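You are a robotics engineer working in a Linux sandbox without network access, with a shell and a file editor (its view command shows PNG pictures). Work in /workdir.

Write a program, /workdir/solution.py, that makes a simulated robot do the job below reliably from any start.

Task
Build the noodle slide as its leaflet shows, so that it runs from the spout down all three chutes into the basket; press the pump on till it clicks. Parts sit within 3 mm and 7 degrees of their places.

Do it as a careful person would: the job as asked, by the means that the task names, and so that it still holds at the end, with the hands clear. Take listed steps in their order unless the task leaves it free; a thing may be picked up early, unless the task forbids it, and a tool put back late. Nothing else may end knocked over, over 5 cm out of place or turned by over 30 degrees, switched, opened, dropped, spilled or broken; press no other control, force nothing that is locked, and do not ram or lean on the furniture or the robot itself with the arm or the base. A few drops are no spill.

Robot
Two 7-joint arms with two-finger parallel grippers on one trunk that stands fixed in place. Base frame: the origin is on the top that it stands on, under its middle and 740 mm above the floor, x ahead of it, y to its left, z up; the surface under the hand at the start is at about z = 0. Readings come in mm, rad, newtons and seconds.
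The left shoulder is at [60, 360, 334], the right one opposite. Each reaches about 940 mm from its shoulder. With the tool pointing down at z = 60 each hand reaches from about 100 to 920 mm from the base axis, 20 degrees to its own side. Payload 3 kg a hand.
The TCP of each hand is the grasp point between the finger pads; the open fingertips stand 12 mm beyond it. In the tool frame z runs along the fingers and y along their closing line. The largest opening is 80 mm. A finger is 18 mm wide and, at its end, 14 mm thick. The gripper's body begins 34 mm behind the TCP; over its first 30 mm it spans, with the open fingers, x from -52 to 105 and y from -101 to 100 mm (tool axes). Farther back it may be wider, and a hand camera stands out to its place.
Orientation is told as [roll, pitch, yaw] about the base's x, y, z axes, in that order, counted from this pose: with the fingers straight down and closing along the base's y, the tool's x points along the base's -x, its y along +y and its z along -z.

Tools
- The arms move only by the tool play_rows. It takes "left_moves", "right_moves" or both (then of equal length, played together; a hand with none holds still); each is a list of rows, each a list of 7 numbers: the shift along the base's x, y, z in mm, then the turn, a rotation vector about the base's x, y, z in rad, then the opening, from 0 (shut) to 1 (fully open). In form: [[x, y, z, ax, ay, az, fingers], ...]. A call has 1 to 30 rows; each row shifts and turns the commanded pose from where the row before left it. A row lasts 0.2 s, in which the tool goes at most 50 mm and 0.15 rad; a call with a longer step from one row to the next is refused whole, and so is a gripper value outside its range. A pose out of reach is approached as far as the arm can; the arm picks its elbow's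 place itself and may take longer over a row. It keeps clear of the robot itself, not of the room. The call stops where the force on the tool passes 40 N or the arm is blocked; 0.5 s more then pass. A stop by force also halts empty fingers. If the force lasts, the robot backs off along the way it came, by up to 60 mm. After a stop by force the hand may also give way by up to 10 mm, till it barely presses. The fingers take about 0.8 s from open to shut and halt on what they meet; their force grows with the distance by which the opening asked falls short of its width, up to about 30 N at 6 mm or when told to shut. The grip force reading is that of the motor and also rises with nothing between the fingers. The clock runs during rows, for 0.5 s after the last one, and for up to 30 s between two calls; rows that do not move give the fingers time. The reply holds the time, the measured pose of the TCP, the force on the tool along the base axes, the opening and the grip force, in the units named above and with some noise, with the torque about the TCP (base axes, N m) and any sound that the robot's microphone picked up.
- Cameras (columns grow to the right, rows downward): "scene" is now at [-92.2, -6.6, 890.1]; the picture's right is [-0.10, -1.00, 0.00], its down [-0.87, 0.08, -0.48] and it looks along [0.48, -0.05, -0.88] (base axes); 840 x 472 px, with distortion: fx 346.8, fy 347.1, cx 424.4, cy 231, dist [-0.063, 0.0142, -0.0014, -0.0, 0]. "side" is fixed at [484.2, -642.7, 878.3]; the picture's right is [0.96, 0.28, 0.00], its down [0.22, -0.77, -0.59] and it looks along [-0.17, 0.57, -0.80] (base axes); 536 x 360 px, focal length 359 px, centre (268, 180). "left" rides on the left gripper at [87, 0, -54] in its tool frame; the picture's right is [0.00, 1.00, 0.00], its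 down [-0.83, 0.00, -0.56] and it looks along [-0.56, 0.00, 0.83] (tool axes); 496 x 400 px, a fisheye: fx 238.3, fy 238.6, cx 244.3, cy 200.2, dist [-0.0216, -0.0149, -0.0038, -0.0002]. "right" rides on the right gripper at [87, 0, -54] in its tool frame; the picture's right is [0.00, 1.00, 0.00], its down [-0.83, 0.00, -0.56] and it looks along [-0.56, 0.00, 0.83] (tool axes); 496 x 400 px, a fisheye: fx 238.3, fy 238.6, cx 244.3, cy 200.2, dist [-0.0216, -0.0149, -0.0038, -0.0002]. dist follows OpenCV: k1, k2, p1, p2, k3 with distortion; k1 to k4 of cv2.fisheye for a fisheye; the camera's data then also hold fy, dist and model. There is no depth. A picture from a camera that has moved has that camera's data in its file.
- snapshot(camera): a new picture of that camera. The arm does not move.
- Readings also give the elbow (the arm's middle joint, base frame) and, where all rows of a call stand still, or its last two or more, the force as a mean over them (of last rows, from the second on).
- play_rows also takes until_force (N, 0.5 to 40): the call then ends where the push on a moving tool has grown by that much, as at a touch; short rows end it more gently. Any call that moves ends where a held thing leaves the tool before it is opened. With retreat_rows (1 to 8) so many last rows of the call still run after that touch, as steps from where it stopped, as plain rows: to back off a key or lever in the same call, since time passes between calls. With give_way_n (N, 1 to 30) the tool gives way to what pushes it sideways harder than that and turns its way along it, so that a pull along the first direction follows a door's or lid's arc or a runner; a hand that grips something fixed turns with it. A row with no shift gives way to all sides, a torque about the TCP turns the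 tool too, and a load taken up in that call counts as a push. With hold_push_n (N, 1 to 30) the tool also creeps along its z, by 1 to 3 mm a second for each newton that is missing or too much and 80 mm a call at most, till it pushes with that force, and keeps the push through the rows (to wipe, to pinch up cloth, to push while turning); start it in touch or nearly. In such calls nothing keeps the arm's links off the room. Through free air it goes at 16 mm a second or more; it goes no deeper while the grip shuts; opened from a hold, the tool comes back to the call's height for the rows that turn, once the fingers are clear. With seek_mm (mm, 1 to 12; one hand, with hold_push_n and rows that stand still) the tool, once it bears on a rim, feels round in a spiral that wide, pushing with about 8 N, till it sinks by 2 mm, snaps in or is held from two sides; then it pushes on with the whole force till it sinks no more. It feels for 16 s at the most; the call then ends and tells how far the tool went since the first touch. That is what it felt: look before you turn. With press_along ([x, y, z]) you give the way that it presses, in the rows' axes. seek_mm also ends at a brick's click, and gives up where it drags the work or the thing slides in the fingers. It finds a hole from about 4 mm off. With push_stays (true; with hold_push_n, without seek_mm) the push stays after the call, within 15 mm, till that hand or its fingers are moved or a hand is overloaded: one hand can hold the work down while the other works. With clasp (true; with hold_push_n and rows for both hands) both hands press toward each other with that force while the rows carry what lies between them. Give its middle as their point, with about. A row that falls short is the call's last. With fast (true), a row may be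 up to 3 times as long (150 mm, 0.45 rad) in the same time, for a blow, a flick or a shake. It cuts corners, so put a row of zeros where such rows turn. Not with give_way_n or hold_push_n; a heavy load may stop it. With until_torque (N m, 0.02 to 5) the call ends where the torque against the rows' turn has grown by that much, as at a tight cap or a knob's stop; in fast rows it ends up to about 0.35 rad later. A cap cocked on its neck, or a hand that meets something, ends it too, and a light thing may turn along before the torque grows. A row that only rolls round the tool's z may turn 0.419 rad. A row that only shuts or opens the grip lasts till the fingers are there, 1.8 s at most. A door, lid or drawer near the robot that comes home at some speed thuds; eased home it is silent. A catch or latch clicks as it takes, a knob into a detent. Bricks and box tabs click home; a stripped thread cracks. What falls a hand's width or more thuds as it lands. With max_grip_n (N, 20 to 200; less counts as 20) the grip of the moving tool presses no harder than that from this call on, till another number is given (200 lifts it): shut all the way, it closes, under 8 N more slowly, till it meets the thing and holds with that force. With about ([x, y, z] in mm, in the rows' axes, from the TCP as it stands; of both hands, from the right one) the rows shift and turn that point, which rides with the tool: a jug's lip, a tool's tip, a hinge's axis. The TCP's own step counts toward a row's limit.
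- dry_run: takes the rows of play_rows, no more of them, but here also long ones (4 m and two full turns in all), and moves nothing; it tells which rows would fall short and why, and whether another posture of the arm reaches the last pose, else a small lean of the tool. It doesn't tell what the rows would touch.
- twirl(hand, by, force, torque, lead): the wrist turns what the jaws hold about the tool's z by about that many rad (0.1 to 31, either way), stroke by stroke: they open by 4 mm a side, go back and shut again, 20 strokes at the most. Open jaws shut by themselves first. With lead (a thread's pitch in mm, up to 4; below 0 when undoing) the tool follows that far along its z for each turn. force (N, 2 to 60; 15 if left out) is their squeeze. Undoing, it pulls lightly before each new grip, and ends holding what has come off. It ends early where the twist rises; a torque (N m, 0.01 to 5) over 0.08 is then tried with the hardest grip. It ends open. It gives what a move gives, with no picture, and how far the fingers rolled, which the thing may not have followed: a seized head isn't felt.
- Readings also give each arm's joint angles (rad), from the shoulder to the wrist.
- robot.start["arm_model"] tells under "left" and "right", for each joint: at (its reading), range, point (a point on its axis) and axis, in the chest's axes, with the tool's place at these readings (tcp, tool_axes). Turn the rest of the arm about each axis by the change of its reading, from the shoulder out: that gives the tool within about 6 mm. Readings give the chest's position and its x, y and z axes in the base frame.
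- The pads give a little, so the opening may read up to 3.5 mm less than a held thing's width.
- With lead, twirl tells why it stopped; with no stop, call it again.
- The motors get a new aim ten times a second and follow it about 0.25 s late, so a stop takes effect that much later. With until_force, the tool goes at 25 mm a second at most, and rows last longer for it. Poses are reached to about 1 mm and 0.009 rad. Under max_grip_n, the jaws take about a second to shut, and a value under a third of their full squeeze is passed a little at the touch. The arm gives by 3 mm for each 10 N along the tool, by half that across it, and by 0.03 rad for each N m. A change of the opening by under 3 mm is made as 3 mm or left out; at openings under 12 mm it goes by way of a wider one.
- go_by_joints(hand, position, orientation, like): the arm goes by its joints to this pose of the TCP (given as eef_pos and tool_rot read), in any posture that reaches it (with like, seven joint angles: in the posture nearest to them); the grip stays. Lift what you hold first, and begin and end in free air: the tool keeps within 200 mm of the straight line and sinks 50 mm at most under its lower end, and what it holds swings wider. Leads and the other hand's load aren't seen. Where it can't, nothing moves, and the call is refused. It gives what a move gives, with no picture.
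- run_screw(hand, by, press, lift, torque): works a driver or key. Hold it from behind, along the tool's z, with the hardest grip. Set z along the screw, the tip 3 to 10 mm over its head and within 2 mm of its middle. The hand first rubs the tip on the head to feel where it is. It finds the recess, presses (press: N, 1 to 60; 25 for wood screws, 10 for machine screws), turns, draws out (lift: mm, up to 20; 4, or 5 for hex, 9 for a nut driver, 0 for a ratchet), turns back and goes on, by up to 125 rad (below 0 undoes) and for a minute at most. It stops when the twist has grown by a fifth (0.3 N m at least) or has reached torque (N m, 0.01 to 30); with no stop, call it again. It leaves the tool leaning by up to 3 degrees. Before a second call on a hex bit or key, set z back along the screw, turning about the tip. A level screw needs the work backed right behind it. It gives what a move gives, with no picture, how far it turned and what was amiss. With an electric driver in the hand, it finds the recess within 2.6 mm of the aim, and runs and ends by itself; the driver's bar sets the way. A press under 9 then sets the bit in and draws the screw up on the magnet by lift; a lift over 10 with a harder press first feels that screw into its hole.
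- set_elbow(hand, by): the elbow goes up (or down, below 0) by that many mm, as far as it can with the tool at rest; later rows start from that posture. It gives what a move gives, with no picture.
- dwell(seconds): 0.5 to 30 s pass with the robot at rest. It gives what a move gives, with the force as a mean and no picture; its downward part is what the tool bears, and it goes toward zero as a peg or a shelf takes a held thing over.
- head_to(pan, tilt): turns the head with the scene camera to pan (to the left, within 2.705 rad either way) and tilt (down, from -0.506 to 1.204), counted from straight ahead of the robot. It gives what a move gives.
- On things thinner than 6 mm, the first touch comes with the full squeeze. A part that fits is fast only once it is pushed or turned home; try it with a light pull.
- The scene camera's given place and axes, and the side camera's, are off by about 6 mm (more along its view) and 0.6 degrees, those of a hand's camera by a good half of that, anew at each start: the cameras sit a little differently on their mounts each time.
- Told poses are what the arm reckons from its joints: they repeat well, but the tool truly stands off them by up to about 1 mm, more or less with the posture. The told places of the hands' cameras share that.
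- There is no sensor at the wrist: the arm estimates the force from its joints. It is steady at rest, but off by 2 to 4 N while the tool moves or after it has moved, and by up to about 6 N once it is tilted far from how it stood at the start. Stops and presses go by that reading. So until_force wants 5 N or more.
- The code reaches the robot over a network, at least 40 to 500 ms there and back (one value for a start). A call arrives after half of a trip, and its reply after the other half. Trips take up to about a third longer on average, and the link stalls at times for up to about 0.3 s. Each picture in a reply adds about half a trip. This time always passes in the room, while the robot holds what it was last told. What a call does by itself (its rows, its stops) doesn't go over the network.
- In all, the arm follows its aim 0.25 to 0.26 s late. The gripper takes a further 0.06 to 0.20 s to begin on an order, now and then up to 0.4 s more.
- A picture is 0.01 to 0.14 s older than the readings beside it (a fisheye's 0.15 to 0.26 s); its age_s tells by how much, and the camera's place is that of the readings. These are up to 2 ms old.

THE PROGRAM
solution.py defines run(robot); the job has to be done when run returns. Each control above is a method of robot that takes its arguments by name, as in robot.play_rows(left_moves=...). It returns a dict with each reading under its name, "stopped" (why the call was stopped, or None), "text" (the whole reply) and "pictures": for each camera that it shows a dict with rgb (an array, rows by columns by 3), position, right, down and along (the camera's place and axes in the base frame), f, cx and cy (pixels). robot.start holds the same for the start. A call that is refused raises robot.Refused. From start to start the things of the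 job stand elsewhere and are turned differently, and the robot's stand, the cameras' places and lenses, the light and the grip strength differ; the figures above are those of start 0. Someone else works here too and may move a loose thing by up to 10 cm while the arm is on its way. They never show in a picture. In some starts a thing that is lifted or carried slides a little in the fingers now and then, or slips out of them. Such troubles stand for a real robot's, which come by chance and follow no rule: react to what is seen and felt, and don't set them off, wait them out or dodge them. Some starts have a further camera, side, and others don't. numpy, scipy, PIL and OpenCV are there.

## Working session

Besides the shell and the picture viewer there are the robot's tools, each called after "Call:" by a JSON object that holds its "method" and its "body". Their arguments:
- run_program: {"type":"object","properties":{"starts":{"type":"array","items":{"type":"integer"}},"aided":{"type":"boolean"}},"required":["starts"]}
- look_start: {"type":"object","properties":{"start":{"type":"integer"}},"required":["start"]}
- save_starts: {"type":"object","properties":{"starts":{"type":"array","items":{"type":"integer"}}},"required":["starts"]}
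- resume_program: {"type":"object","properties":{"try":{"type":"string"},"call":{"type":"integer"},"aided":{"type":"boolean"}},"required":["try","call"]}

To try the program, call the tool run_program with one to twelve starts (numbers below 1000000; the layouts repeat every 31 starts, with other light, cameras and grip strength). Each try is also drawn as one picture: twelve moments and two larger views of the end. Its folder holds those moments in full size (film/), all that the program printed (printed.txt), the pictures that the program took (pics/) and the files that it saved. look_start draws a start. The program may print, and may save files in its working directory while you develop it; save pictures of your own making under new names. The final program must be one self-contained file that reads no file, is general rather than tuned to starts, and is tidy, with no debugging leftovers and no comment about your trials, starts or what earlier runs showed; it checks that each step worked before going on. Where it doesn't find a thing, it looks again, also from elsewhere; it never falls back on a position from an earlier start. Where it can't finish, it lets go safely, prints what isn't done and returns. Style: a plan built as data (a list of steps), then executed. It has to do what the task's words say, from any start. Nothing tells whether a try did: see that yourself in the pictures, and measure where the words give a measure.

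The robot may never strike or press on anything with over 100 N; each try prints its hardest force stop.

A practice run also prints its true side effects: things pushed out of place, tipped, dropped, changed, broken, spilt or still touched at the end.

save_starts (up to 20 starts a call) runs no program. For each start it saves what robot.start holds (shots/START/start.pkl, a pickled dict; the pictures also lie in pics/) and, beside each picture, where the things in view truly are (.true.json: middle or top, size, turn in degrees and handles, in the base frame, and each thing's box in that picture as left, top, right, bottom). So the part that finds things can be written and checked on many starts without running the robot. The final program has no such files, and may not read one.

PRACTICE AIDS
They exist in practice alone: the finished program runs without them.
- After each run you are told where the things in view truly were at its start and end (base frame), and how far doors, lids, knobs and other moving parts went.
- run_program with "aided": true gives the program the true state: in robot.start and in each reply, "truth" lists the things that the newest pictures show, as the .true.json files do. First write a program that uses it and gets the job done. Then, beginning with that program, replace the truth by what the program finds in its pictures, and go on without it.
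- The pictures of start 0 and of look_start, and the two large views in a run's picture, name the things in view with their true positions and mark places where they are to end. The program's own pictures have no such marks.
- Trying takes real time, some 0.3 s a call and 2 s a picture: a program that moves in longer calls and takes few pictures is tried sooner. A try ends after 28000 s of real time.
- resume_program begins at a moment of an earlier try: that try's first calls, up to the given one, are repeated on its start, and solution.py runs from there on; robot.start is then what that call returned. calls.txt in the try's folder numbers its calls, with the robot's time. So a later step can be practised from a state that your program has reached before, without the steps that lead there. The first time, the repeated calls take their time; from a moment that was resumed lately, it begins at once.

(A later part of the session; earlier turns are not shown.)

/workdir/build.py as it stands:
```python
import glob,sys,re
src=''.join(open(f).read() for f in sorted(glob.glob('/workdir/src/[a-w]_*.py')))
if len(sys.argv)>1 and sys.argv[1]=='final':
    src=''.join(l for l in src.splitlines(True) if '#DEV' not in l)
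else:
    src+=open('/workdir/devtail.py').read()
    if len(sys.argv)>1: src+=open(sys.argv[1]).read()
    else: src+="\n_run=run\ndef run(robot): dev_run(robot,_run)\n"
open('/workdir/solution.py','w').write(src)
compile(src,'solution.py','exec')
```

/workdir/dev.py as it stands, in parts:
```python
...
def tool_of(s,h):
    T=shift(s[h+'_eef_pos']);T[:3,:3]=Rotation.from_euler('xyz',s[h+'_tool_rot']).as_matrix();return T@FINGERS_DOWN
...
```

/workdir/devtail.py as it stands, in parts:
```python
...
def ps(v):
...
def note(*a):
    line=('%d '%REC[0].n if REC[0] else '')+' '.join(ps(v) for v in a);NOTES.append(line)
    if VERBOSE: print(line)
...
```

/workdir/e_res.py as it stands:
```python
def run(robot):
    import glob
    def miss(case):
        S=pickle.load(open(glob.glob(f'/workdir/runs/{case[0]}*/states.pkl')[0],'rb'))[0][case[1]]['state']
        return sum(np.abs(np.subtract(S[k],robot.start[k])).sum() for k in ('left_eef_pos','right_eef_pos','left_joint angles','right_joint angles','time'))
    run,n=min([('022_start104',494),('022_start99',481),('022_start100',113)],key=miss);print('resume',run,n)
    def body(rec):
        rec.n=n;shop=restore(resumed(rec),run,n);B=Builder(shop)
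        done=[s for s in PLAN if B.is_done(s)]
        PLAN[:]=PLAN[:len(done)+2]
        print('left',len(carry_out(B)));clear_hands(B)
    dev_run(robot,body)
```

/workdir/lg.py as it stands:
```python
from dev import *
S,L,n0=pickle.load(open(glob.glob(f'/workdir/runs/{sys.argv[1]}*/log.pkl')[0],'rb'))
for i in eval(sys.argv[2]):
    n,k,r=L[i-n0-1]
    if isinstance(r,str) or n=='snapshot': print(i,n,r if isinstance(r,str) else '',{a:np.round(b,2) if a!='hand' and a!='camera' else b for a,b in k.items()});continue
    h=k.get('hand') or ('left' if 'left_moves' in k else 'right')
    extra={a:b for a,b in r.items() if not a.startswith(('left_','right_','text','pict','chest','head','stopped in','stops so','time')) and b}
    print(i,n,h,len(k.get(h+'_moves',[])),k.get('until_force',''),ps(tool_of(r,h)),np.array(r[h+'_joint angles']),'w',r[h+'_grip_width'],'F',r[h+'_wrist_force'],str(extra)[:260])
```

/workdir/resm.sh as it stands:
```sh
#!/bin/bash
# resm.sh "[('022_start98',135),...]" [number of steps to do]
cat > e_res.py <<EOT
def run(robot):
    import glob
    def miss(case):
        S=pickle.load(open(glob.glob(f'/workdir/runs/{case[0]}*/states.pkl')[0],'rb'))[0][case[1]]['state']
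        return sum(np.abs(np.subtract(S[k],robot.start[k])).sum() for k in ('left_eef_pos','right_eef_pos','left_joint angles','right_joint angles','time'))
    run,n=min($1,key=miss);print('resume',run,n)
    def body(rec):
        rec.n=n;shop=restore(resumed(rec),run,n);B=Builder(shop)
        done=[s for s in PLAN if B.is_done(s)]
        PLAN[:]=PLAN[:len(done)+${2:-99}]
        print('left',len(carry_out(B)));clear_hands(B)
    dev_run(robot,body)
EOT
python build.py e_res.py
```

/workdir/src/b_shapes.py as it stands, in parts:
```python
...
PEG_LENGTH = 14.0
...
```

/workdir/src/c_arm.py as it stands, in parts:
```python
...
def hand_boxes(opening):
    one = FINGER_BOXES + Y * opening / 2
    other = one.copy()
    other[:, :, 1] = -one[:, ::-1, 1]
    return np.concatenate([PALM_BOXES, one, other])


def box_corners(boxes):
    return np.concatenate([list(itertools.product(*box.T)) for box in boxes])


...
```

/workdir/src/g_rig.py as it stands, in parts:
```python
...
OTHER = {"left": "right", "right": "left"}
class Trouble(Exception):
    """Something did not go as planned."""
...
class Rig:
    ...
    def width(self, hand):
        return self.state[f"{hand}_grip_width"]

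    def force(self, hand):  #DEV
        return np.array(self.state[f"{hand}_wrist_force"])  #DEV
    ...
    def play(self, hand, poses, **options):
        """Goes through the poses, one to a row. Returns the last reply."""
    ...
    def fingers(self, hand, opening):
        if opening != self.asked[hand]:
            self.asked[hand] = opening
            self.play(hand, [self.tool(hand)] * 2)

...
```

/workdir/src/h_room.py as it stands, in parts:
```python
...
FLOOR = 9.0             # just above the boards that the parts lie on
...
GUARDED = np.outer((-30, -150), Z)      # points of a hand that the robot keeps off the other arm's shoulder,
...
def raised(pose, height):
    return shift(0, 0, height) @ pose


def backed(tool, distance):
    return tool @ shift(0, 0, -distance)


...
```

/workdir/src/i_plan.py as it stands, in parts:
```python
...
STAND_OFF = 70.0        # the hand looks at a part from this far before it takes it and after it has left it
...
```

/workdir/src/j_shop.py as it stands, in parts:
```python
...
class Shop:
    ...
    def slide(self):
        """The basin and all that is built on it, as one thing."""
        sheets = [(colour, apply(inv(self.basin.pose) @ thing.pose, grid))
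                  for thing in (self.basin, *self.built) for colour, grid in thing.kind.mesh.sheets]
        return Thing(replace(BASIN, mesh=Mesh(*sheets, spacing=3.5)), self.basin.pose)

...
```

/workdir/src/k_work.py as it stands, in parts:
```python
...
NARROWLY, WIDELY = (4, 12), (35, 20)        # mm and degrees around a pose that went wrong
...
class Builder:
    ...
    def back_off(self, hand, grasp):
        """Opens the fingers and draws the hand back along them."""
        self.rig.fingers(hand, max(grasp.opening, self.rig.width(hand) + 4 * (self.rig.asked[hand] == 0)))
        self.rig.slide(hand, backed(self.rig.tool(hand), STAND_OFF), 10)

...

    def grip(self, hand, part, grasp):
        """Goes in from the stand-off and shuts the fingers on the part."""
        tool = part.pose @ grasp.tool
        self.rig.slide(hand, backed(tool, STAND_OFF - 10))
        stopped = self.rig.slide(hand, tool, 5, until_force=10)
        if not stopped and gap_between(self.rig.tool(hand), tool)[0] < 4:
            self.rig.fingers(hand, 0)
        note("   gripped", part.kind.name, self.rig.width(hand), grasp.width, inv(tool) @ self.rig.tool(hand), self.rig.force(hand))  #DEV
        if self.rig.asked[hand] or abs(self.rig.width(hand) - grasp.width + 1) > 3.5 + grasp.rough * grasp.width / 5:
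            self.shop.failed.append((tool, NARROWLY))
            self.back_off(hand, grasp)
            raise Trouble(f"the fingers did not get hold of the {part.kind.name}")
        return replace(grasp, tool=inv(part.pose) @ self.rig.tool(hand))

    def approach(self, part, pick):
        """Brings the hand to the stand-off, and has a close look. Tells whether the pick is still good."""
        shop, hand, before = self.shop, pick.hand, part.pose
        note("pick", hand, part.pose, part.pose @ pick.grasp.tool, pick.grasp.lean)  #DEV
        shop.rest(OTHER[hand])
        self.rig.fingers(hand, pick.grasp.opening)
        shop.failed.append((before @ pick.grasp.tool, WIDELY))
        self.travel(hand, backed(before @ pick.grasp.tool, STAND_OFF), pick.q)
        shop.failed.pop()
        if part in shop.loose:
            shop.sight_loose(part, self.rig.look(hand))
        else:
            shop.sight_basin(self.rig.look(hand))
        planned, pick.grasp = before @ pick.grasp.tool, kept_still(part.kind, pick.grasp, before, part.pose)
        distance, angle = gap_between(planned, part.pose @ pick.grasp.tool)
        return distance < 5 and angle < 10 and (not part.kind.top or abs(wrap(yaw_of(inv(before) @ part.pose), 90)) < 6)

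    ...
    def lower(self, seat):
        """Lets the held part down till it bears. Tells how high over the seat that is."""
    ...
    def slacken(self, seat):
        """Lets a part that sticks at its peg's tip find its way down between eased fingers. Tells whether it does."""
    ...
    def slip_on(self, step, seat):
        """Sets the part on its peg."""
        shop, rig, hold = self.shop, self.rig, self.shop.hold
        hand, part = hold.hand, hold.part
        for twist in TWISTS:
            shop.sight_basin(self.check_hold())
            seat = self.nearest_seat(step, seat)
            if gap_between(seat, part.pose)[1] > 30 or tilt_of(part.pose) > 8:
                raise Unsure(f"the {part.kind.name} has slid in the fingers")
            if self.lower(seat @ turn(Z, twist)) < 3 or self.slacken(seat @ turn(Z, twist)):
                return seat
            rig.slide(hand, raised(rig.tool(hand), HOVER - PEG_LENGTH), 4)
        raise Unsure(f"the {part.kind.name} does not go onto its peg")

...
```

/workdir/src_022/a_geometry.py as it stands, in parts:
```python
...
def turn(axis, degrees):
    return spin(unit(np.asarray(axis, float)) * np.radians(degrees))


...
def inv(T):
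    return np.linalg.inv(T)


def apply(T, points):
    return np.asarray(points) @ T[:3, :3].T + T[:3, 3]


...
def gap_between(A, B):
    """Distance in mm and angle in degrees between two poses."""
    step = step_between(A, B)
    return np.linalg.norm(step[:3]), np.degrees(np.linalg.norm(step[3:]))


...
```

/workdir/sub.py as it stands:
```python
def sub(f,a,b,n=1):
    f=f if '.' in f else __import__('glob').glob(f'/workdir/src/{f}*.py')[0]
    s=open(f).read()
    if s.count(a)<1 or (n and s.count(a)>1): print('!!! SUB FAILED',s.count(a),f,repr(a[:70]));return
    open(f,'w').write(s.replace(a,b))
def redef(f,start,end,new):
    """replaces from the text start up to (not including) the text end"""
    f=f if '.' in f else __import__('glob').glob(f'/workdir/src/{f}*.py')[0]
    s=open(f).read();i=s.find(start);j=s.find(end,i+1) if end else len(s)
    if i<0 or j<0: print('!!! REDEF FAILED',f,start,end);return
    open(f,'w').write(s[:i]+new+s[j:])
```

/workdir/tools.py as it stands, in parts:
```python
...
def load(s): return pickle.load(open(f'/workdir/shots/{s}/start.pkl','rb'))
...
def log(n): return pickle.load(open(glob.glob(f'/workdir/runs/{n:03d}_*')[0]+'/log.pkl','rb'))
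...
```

View /workdir/tmp/a.png

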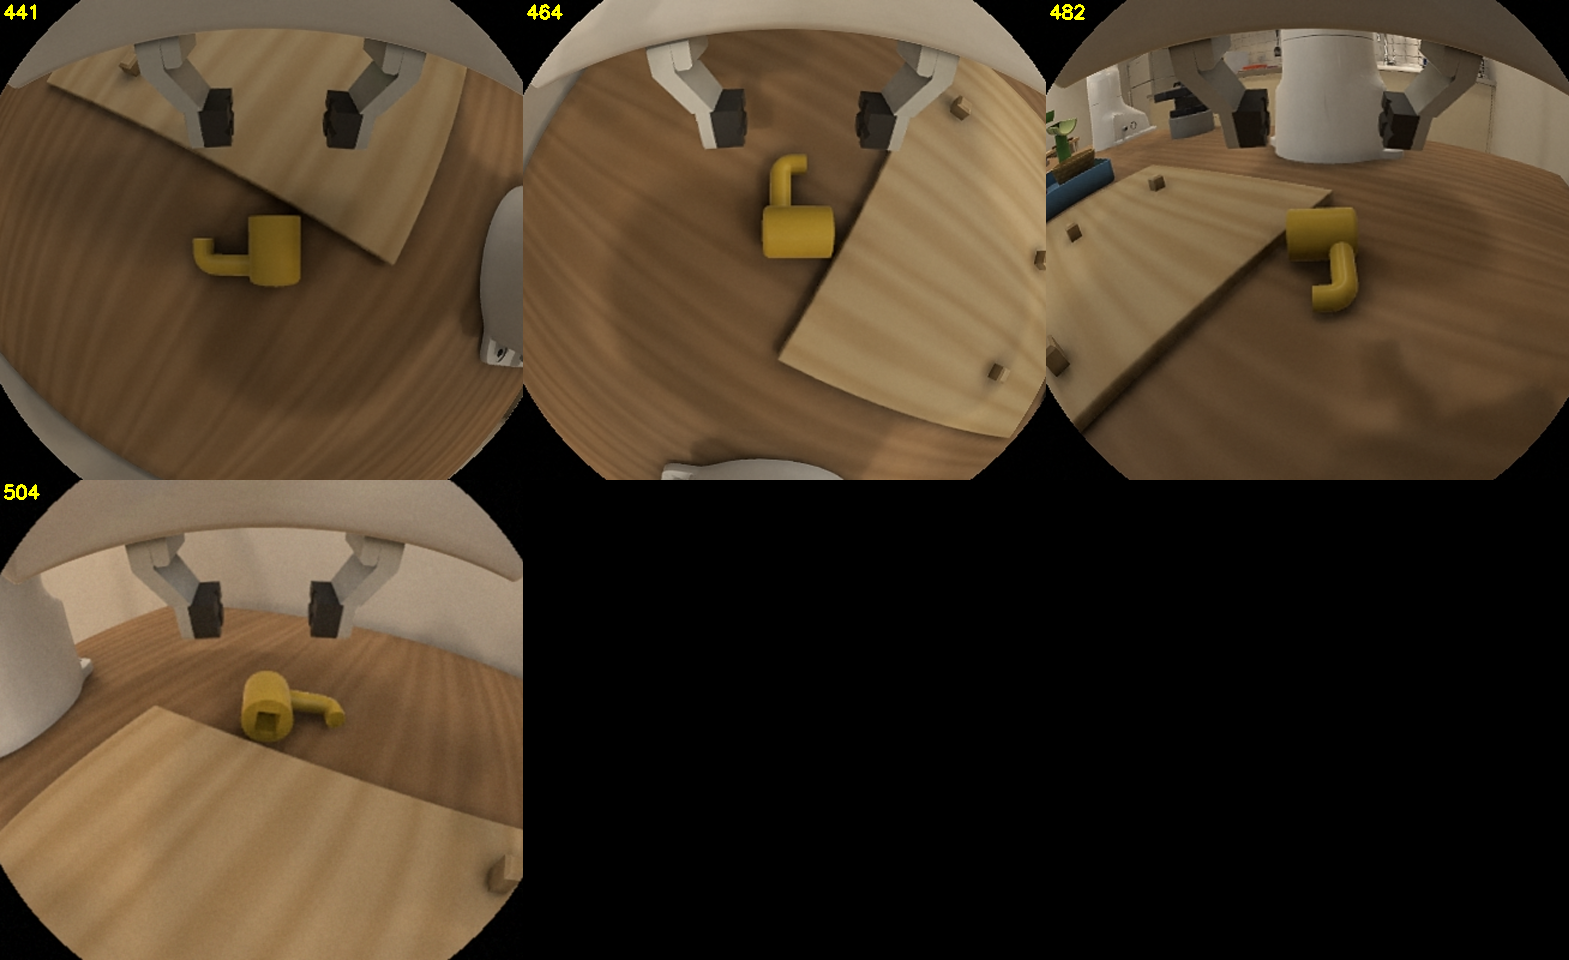

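```bash
cd /workdir && export OMP_NUM_THREADS=1 OPENBLAS_NUM_THREADS=1; cat pv.py; rm tmp/a.png; python pv.py 028_start124 "[253,256,263,267,270]" 0.9
```

```text
from dev import *
V=logviews(sys.argv[1]);I=eval(sys.argv[2]) if len(sys.argv)>2 else [];f=float(sys.argv[3]) if len(sys.argv)>3 else 1
if not I: print(list(V));sys.exit()
ims=[]
for i in I:
    im=up(V[i].rgb.astype('u1')[::-1,::-1][:,30:-30].copy(),f);cv2.putText(im,str(i),(3,18),0,.6,(255,255,0),2);ims.append(im)
save('a.png',grid(ims,min(len(ims),int(1750/ims[0].shape[1]))))
```

View /workdir/tmp/a.png

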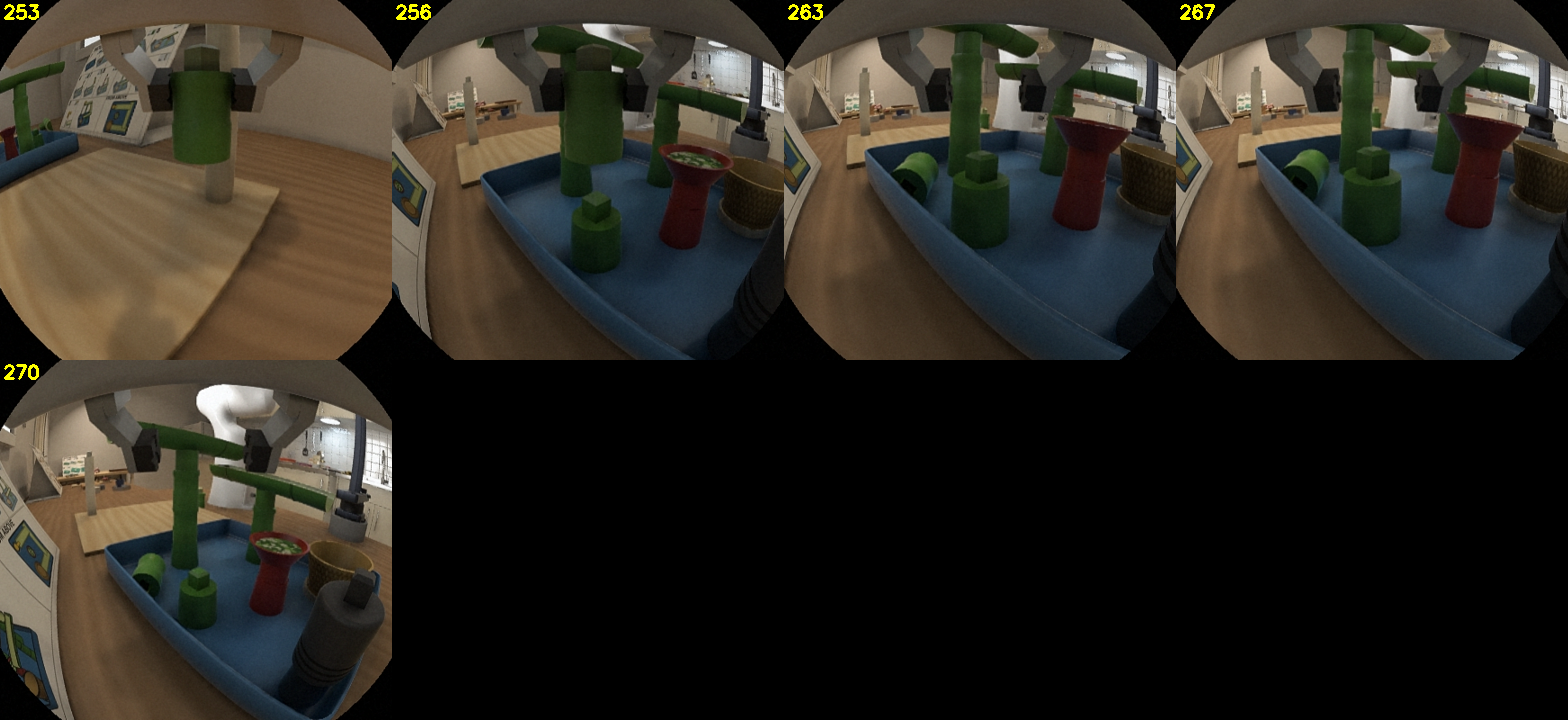

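```bash
cd /workdir && for f in runs/0{17,18,19,2}*/notes.txt; do awk -v f=${f:5:13} '/STEP/{st=$4} /held seen/{h=$4" "$5" "$6" "$7" "$8" "$9" "$10} /basin seen/{b=$4" "$5" "$6" "$9} /lowered/{if(out)print out; out=""; if($5>12.9){out=f" "$1" "st" L"$5" held"h" bas"b" ->"}} /placed/{if(out)out=out" P"$5"/"$8} /TROUBLE/{if(out)out=out" T"} /STEP/{if(out)print out;out=""}' $f; done | sed 's/|[^ ]*//2; s/|[^ ]*\//\//g' | cut -c1-190; cat runs/0{17,18,19,2}*/notes.txt | grep -c lowered
```

```text
020_start32/n 102 dish L13.9 held<0.2 0.3 -1.3|-2.3 0.7 -1.3> 0.40 1 bas<-0.2 -0.0 -0.2 0.39 -> P14.1/0.27
020_start32/n 112 dish L13.9 held<0.4 0.0 -0.8|-1.7 -0.6 -0.4> 0.39 1 bas<-0.0 0.0 0.1 0.40 -> P13.9/0.31
020_start32/n 120 dish L14.4 held<0.3 1.7 -3.7|-6.5 1.4 5.4> 0.43 19 bas<-0.1 0.4 0.1 0.36 -> P9.0/0.16
020_start32/n 131 dish L13.3 held<0.3 -0.5 0.9|-0.8 0.5 1.5> 0.32 19 bas<0.0 -0.6 -0.3 0.41 -> P8.3/0.14
020_start32/n 139 dish L15.1 held<1.0 0.7 -1.1|0.8 -1.1 -1.9> 0.44 1 bas<0.2 0.5 0.2 0.38 -> P10.4/0.13
020_start32/n 179 dish L13.2 held<1.0 0.3 -1.5|0.9 -0.4 -1.5> 0.39 1 bas<-0.2 0.9 0.6 0.39 -> P12.0/0.09
020_start32/n 188 dish L14.1 held<0.8 0.4 -0.1|-0.0 0.4 0.3> 0.40 1 bas<0.0 -0.2 -0.2 0.39 -> P-0.8/0.11
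020_start32/n 199 dish L13.3 held<0.6 0.1 0.0|0.1 -0.6 -0.7> 0.39 1 bas<-0.0 0.2 0.2 0.39 -> P-1.2/0.10
020_start32/n 210 dish L15.4 held<0.4 0.1 0.0|0.1 -0.7 -2.2> 0.40 1 bas<0.1 -0.1 -0.0 0.37 -> P-1.2/0.14
020_start32/n 218 dish L13.2 held<0.3 -1.0 0.8|-1.2 -1.1 -1.3> 0.36 1 bas<0.1 0.0 0.1 0.40 -> P13.0/0.13
020_start32/n 229 dish L15.1 held<0.2 1.1 -0.4|1.6 0.3 -1.5> 0.36 1 bas<0.1 0.2 -0.1 0.34 -> P-1.6/0.15
020_start32/n 237 dish L14.1 held<0.4 0.1 -0.6|-1.6 -0.2 0.2> 0.36 1 bas<-0.2 -0.1 -0.1 0.40 -> P7.9/0.14 T
020_start32/n 307 dish L14.0 held<0.6 -0.2 -0.1|0.1 0.8 1.8> 0.33 1 bas<-0.3 0.2 0.0 0.42 -> P7.6/0.07
020_start32/n 315 dish L14.1 held<0.5 -0.3 -0.3|0.1 0.3 1.1> 0.33 1 bas<0.4 -0.3 -0.2 0.41 -> P10.9/0.15 T
020_start44/n 84 dish L13.2 held<1.1 0.4 -0.7|1.0 0.2 -1.9> 0.35 1 bas<0.2 0.4 0.5 0.35 -> P12.9/0.32
020_start44/n 114 dish L13.1 held<-0.2 0.0 -1.4|-2.7 -0.2 1.3> 0.43 1 bas<0.1 -0.0 -0.3 0.36 -> P14.1/0.23
020_start44/n 133 dish L13.5 held<-0.1 0.1 -0.1|-0.3 0.0 -2.5> 0.43 1 bas<0.3 -0.1 -0.0 0.36 -> P14.0/0.17
020_start44/n 141 dish L13.1 held<-0.0 0.1 -0.1|-0.0 -0.1 -1.9> 0.48 1 bas<-0.4 0.1 0.3 0.35 -> P14.3/0.27 T
020_start44/n 187 dish L13.0 held<0.3 0.5 -0.5|-0.7 -0.3 -2.1> 0.37 1 bas<0.3 -0.0 -0.1 0.39 -> P-0.9/0.09
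020_start44/n 197 dish L15.0 held<0.8 0.1 -0.6|-1.0 1.3 4.0> 0.44 1 bas<-0.1 0.3 0.3 0.36 -> P7.3/0.09
020_start44/n 216 dish L15.5 held<1.5 0.1 -1.6|0.5 -0.3 0.2> 0.44 19 bas<-0.2 0.5 0.3 0.36 -> P8.3/0.09
020_start44/n 225 dish L13.1 held<-1.1 0.4 0.9|-0.5 0.6 -0.1> 0.42 1 bas<-0.0 -0.4 -0.5 0.41 -> P12.4/0.11 T
020_start44/n 253 dish L13.3 held<1.9 -0.2 -1.4|0.4 1.5 5.0> 0.42 19 bas<-0.7 0.3 0.4 0.38 -> P7.3/0.10
020_start44/n 262 dish L14.1 held<0.3 -0.1 0.4|0.4 1.0 -0.0> 0.40 1 bas<0.1 -0.3 -0.2 0.38 -> P6.9/0.09
020_start44/n 281 dish L15.2 held<1.1 -0.3 -1.1|-0.2 -0.2 1.2> 0.43 1 bas<0.1 -0.1 0.1 0.36 -> P12.1/0.14
020_start44/n 299 dish L15.3 held<1.3 -0.0 -1.5|0.1 -0.2 0.9> 0.41 1 bas<0.3 0.4 -0.1 0.37 -> P11.8/0.14
020_start58/n 192 pump L16.2 held<1.1 0.4 12.4|0.7 2.2 7.1> 0.24 19 bas<-0.5 -0.3 -0.9 0.29 -> P10.3/0.06 T
022_start102/ 235 joint L13.7 held<-0.3 -0.0 0.3|-0.8 -0.2 1.6> 0.27 24 bas<-0.9 0.4 0.8 0.19 -> P1.6/0.26 P4.0/0.36 T
022_start102/ 430 joint L13.5 held<-0.1 -0.0 0.2|0.1 0.3 0.5> 0.29 24 bas<-1.4 0.3 -0.7 0.28 -> P0.9/0.22 P-0.2/0.26
028_start124/ 259 joint L15.1 held<1.0 0.5 -0.9|-1.1 2.7 2.8> 0.32 24 bas<-1.0 -1.0 -0.4 0.26 -> P7.4/0.17 P4.2/0.19 P0.3/0.14 T
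028_start130/ 121 dish L15.1 held<1.1 -0.0 -1.1|0.3 -1.0 -0.2> 0.38 1 bas<-0.3 0.4 -0.2 0.34 -> P13.4/0.23 P13.4/0.20
028_start131/ 340 joint L13.8 held<0.3 0.0 0.0|0.0 0.9 -0.7> 0.33 1 bas<0.1 0.2 0.1 0.39 -> P1.8/0.35 P5.1/0.33 T
028_start136/ 282 joint L13.5 held<0.0 -0.1 0.0|1.2 -0.1 5.6> 0.31 24 bas<1.4 0.7 -0.9 0.28 -> P1.7/0.27 P0.0/0.30
286
```

```bash
cd /workdir && export OMP_NUM_THREADS=1 OPENBLAS_NUM_THREADS=1; python lg.py 028_start131 "[108]" | cut -c1-330; cat > x11.py <<'EOF'
from dev import *
for f in sorted(glob.glob('runs/%s*/log.pkl'%sys.argv[1])):
  S,L,n0=pickle.load(open(f,'rb'))
  for i,(n,k,r) in enumerate(L):
    if isinstance(r,str): continue
    for key,v in r.items():
        if 'reach' in key:
            h=key.split()[0];T=tool_of(r,h);sh=ARMS[OTHER[h]].shoulder
            print(f[5:17],i+1+n0,h,v[:90],ps(T),apply(inv(T),sh).round(),np.linalg.norm(apply(T,GUARDED)-sh,axis=1).round())
EOF
python x11.py 028; grep -n PEG_LENGTH src/b_shapes.py | head -2
```

```text
108 play_rows left 9  (248.3 -339.2 115.1 y150.8 t10.4) [ 0.68  1.39  1.3   1.1  -1.21  1.58 -1.92] w 47.6 F [0.8, -0.7, -1.6] {'left hand out of reach, approached as far as the arm can': 'row 7 (row 7: the arm would meet the other arm; short by 31.0 mm and 0.0 rad)', "left joints allow a turn about the tool's z of": [0.524, -0.
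028_start127 522 right row 5 (row 5: the arm would meet the other arm; short by 9.0 mm and 0.0 rad) (289.0 303.1 360.4 y90.1 t8.1) [-53. 229.  34.] [244. 299.]
028_start127 544 right row 6 (row 6: the arm would meet the other arm; short by 28.0 mm and 0.0 rad) (280.6 296.9 372.5 y89.6 t7.9) [-56. 221.  46.] [241. 301.]
028_start131 108 left row 7 (row 7: the arm would meet the other arm; short by 31.0 mm and 0.0 rad) (248.3 -339.2 115.1 y150.8 t10.4) [-181.   82. -210.] [269. 208.]
7:PEG_LENGTH = 14.0
103:    return square([(6, z), (6, z + PEG_LENGTH - 1.5), (4.5, z + PEG_LENGTH), (0, z + PEG_LENGTH)])
```

```bash
cd /workdir && cat > ed.py <<'EOF'
from sub import *
redef('k_work', '    def grip(', '    def approach(', '''    def grip(self, hand, part, grasp):
        """Goes in from the stand-off and shuts the fingers on the part, less deep if one comes down on a board."""
        rig, tool = self.rig, part.pose @ grasp.tool
        rig.slide(hand, backed(tool, STAND_OFF - 10))
        way = [backed(tool, d) for d in (*range(55, 10, -5), *range(10, -1, -2), 0)]
        stopped, short = rig.play(hand, way, until_force=10)["stopped"], gap_between(rig.tool(hand), tool)[0]
        tips = apply(rig.tool(hand), box_corners(hand_boxes(grasp.opening)))[:, 2].min()
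        on_board = stopped and short < 10 and tips < FLOOR + 3
        if on_board:
            rig.slide(hand, raised(rig.tool(hand), 1))
        if on_board or (not stopped and short < 4):
            rig.fingers(hand, 0)
        note("   gripped", part.kind.name, rig.width(hand), grasp.width, inv(tool) @ rig.tool(hand), rig.force(hand), tips if stopped else "")  #DEV
        if rig.asked[hand] or abs(rig.width(hand) - grasp.width + 1) > 3.5 + grasp.rough * grasp.width / 5:
            self.shop.failed.append((tool, NARROWLY))
            self.back_off(hand, grasp)
            raise Trouble(f"the fingers did not get hold of the {part.kind.name}")
        return replace(grasp, tool=inv(part.pose) @ rig.tool(hand))

''')
sub('k_work', '''            if self.lower(seat @ turn(Z, twist)) < 3 or self.slacken(seat @ turn(Z, twist)):
                return seat
''', '''            height = self.lower(seat @ turn(Z, twist))
            if height < 3 or (height < PEG_LENGTH + 0.2 and self.slacken(seat @ turn(Z, twist))):
                return seat
''')
EOF
python ed.py; ./resm.sh "[('028_start127',436)]" 2
```

```text
(no output)
```

Call:
{"method": "resume_program", "body": {"try": "028_start127", "call": 436}}

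```text
start 127: the program ran to its end; ended at 1107 s after 58 calls; force stops 0; side effects: none; picture: runs/029_start127/film.png
truly, at the start (base frame, mm): noodle slide basin middle [355.0, -10.0, 25.0], turned -90.0 degrees; bamboo joint middle [242.0, -273.0, 36.0], turned -143.0 degrees; bamboo chute middle [213.0, 215.0, 32.0], turned 140.0 degrees; bamboo joint middle [322.0, -428.0, 36.0], turned 26.0 degrees; bamboo joint middle [316.0, -243.0, 36.0], turned 34.0 degrees; bamboo chute middle [355.0, 266.0, 32.0], turned -90.0 degrees; bamboo joint middle [553.0, -290.0, 15.0], turned -86.0 degrees; bamboo joint middle [402.0, -419.0, 36.0], turned -74.0 degrees; bamboo joint middle [551.0, -415.0, 15.0], turned 88.0 degrees; bamboo chute middle [502.0, 256.0, 32.0], turned 169.0 degrees; noodle basket middle [422.0, -208.0, 33.0], turned 102.0 degrees; spring onion dish middle [426.0, -311.0, 25.0], turned 115.0 degrees; riser pipe middle [465.0, -405.0, 85.0], turned -90.0 degrees; water spout middle [285.0, 466.0, 10.0], turned 30.0 degrees; water pump middle [256.0, -427.0, 28.0], turned -117.0 degrees; noodle slide leaflet middle [633.0, -24.0, 133.0], turned -92.0 degrees
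truly, at the end (base frame, mm): noodle slide basin middle [355.0, -10.0, 25.0], turned -90.0 degrees; bamboo joint middle [373.0, -100.0, 64.0], turned -179.0 degrees; bamboo chute middle [285.0, -48.0, 102.0], turned 89.0 degrees; bamboo joint middle [425.0, -13.0, 64.0], turned 90.0 degrees; bamboo joint middle [285.0, -47.0, 64.0], turned 90.0 degrees; bamboo chute middle [374.0, -100.0, 144.0], turned -178.0 degrees; bamboo joint middle [425.0, -13.0, 106.0], turned 90.0 degrees; bamboo joint middle [373.0, -100.0, 106.0], turned 91.0 degrees; bamboo joint middle [425.0, -13.0, 148.0], turned 90.0 degrees; bamboo chute middle [425.0, -12.0, 186.0], turned -91.0 degrees; noodle basket middle [294.0, 66.0, 29.0], turned 88.0 degrees; spring onion dish middle [363.0, 20.0, 53.0], turned 180.0 degrees; riser pipe middle [425.0, 98.0, 158.0], turned 1.0 degrees; water spout middle [426.0, 80.0, 239.0], turned -88.0 degrees; water pump middle [425.0, 98.0, 66.0], turned 0.0 degrees
resume 028_start127 436
left 0
calls 494 pics 12 cpu 11 clock [1106.8]
```

```bash
cd /workdir && grep gripped runs/029_start127/notes.txt | cut -c1-140; python build.py
```

```text
445    gripped spout 26.50 27.60 <0.0 0.2 -7.4|-0.1 0.1 -0.4> [-0.6 1.0 0.0] 7.72
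456    gripped spout 27.70 27.60 <-1.0 -2.0 0.3|0.6 0.4 -0.2> [-2.3 -5.4 0.1] 
```

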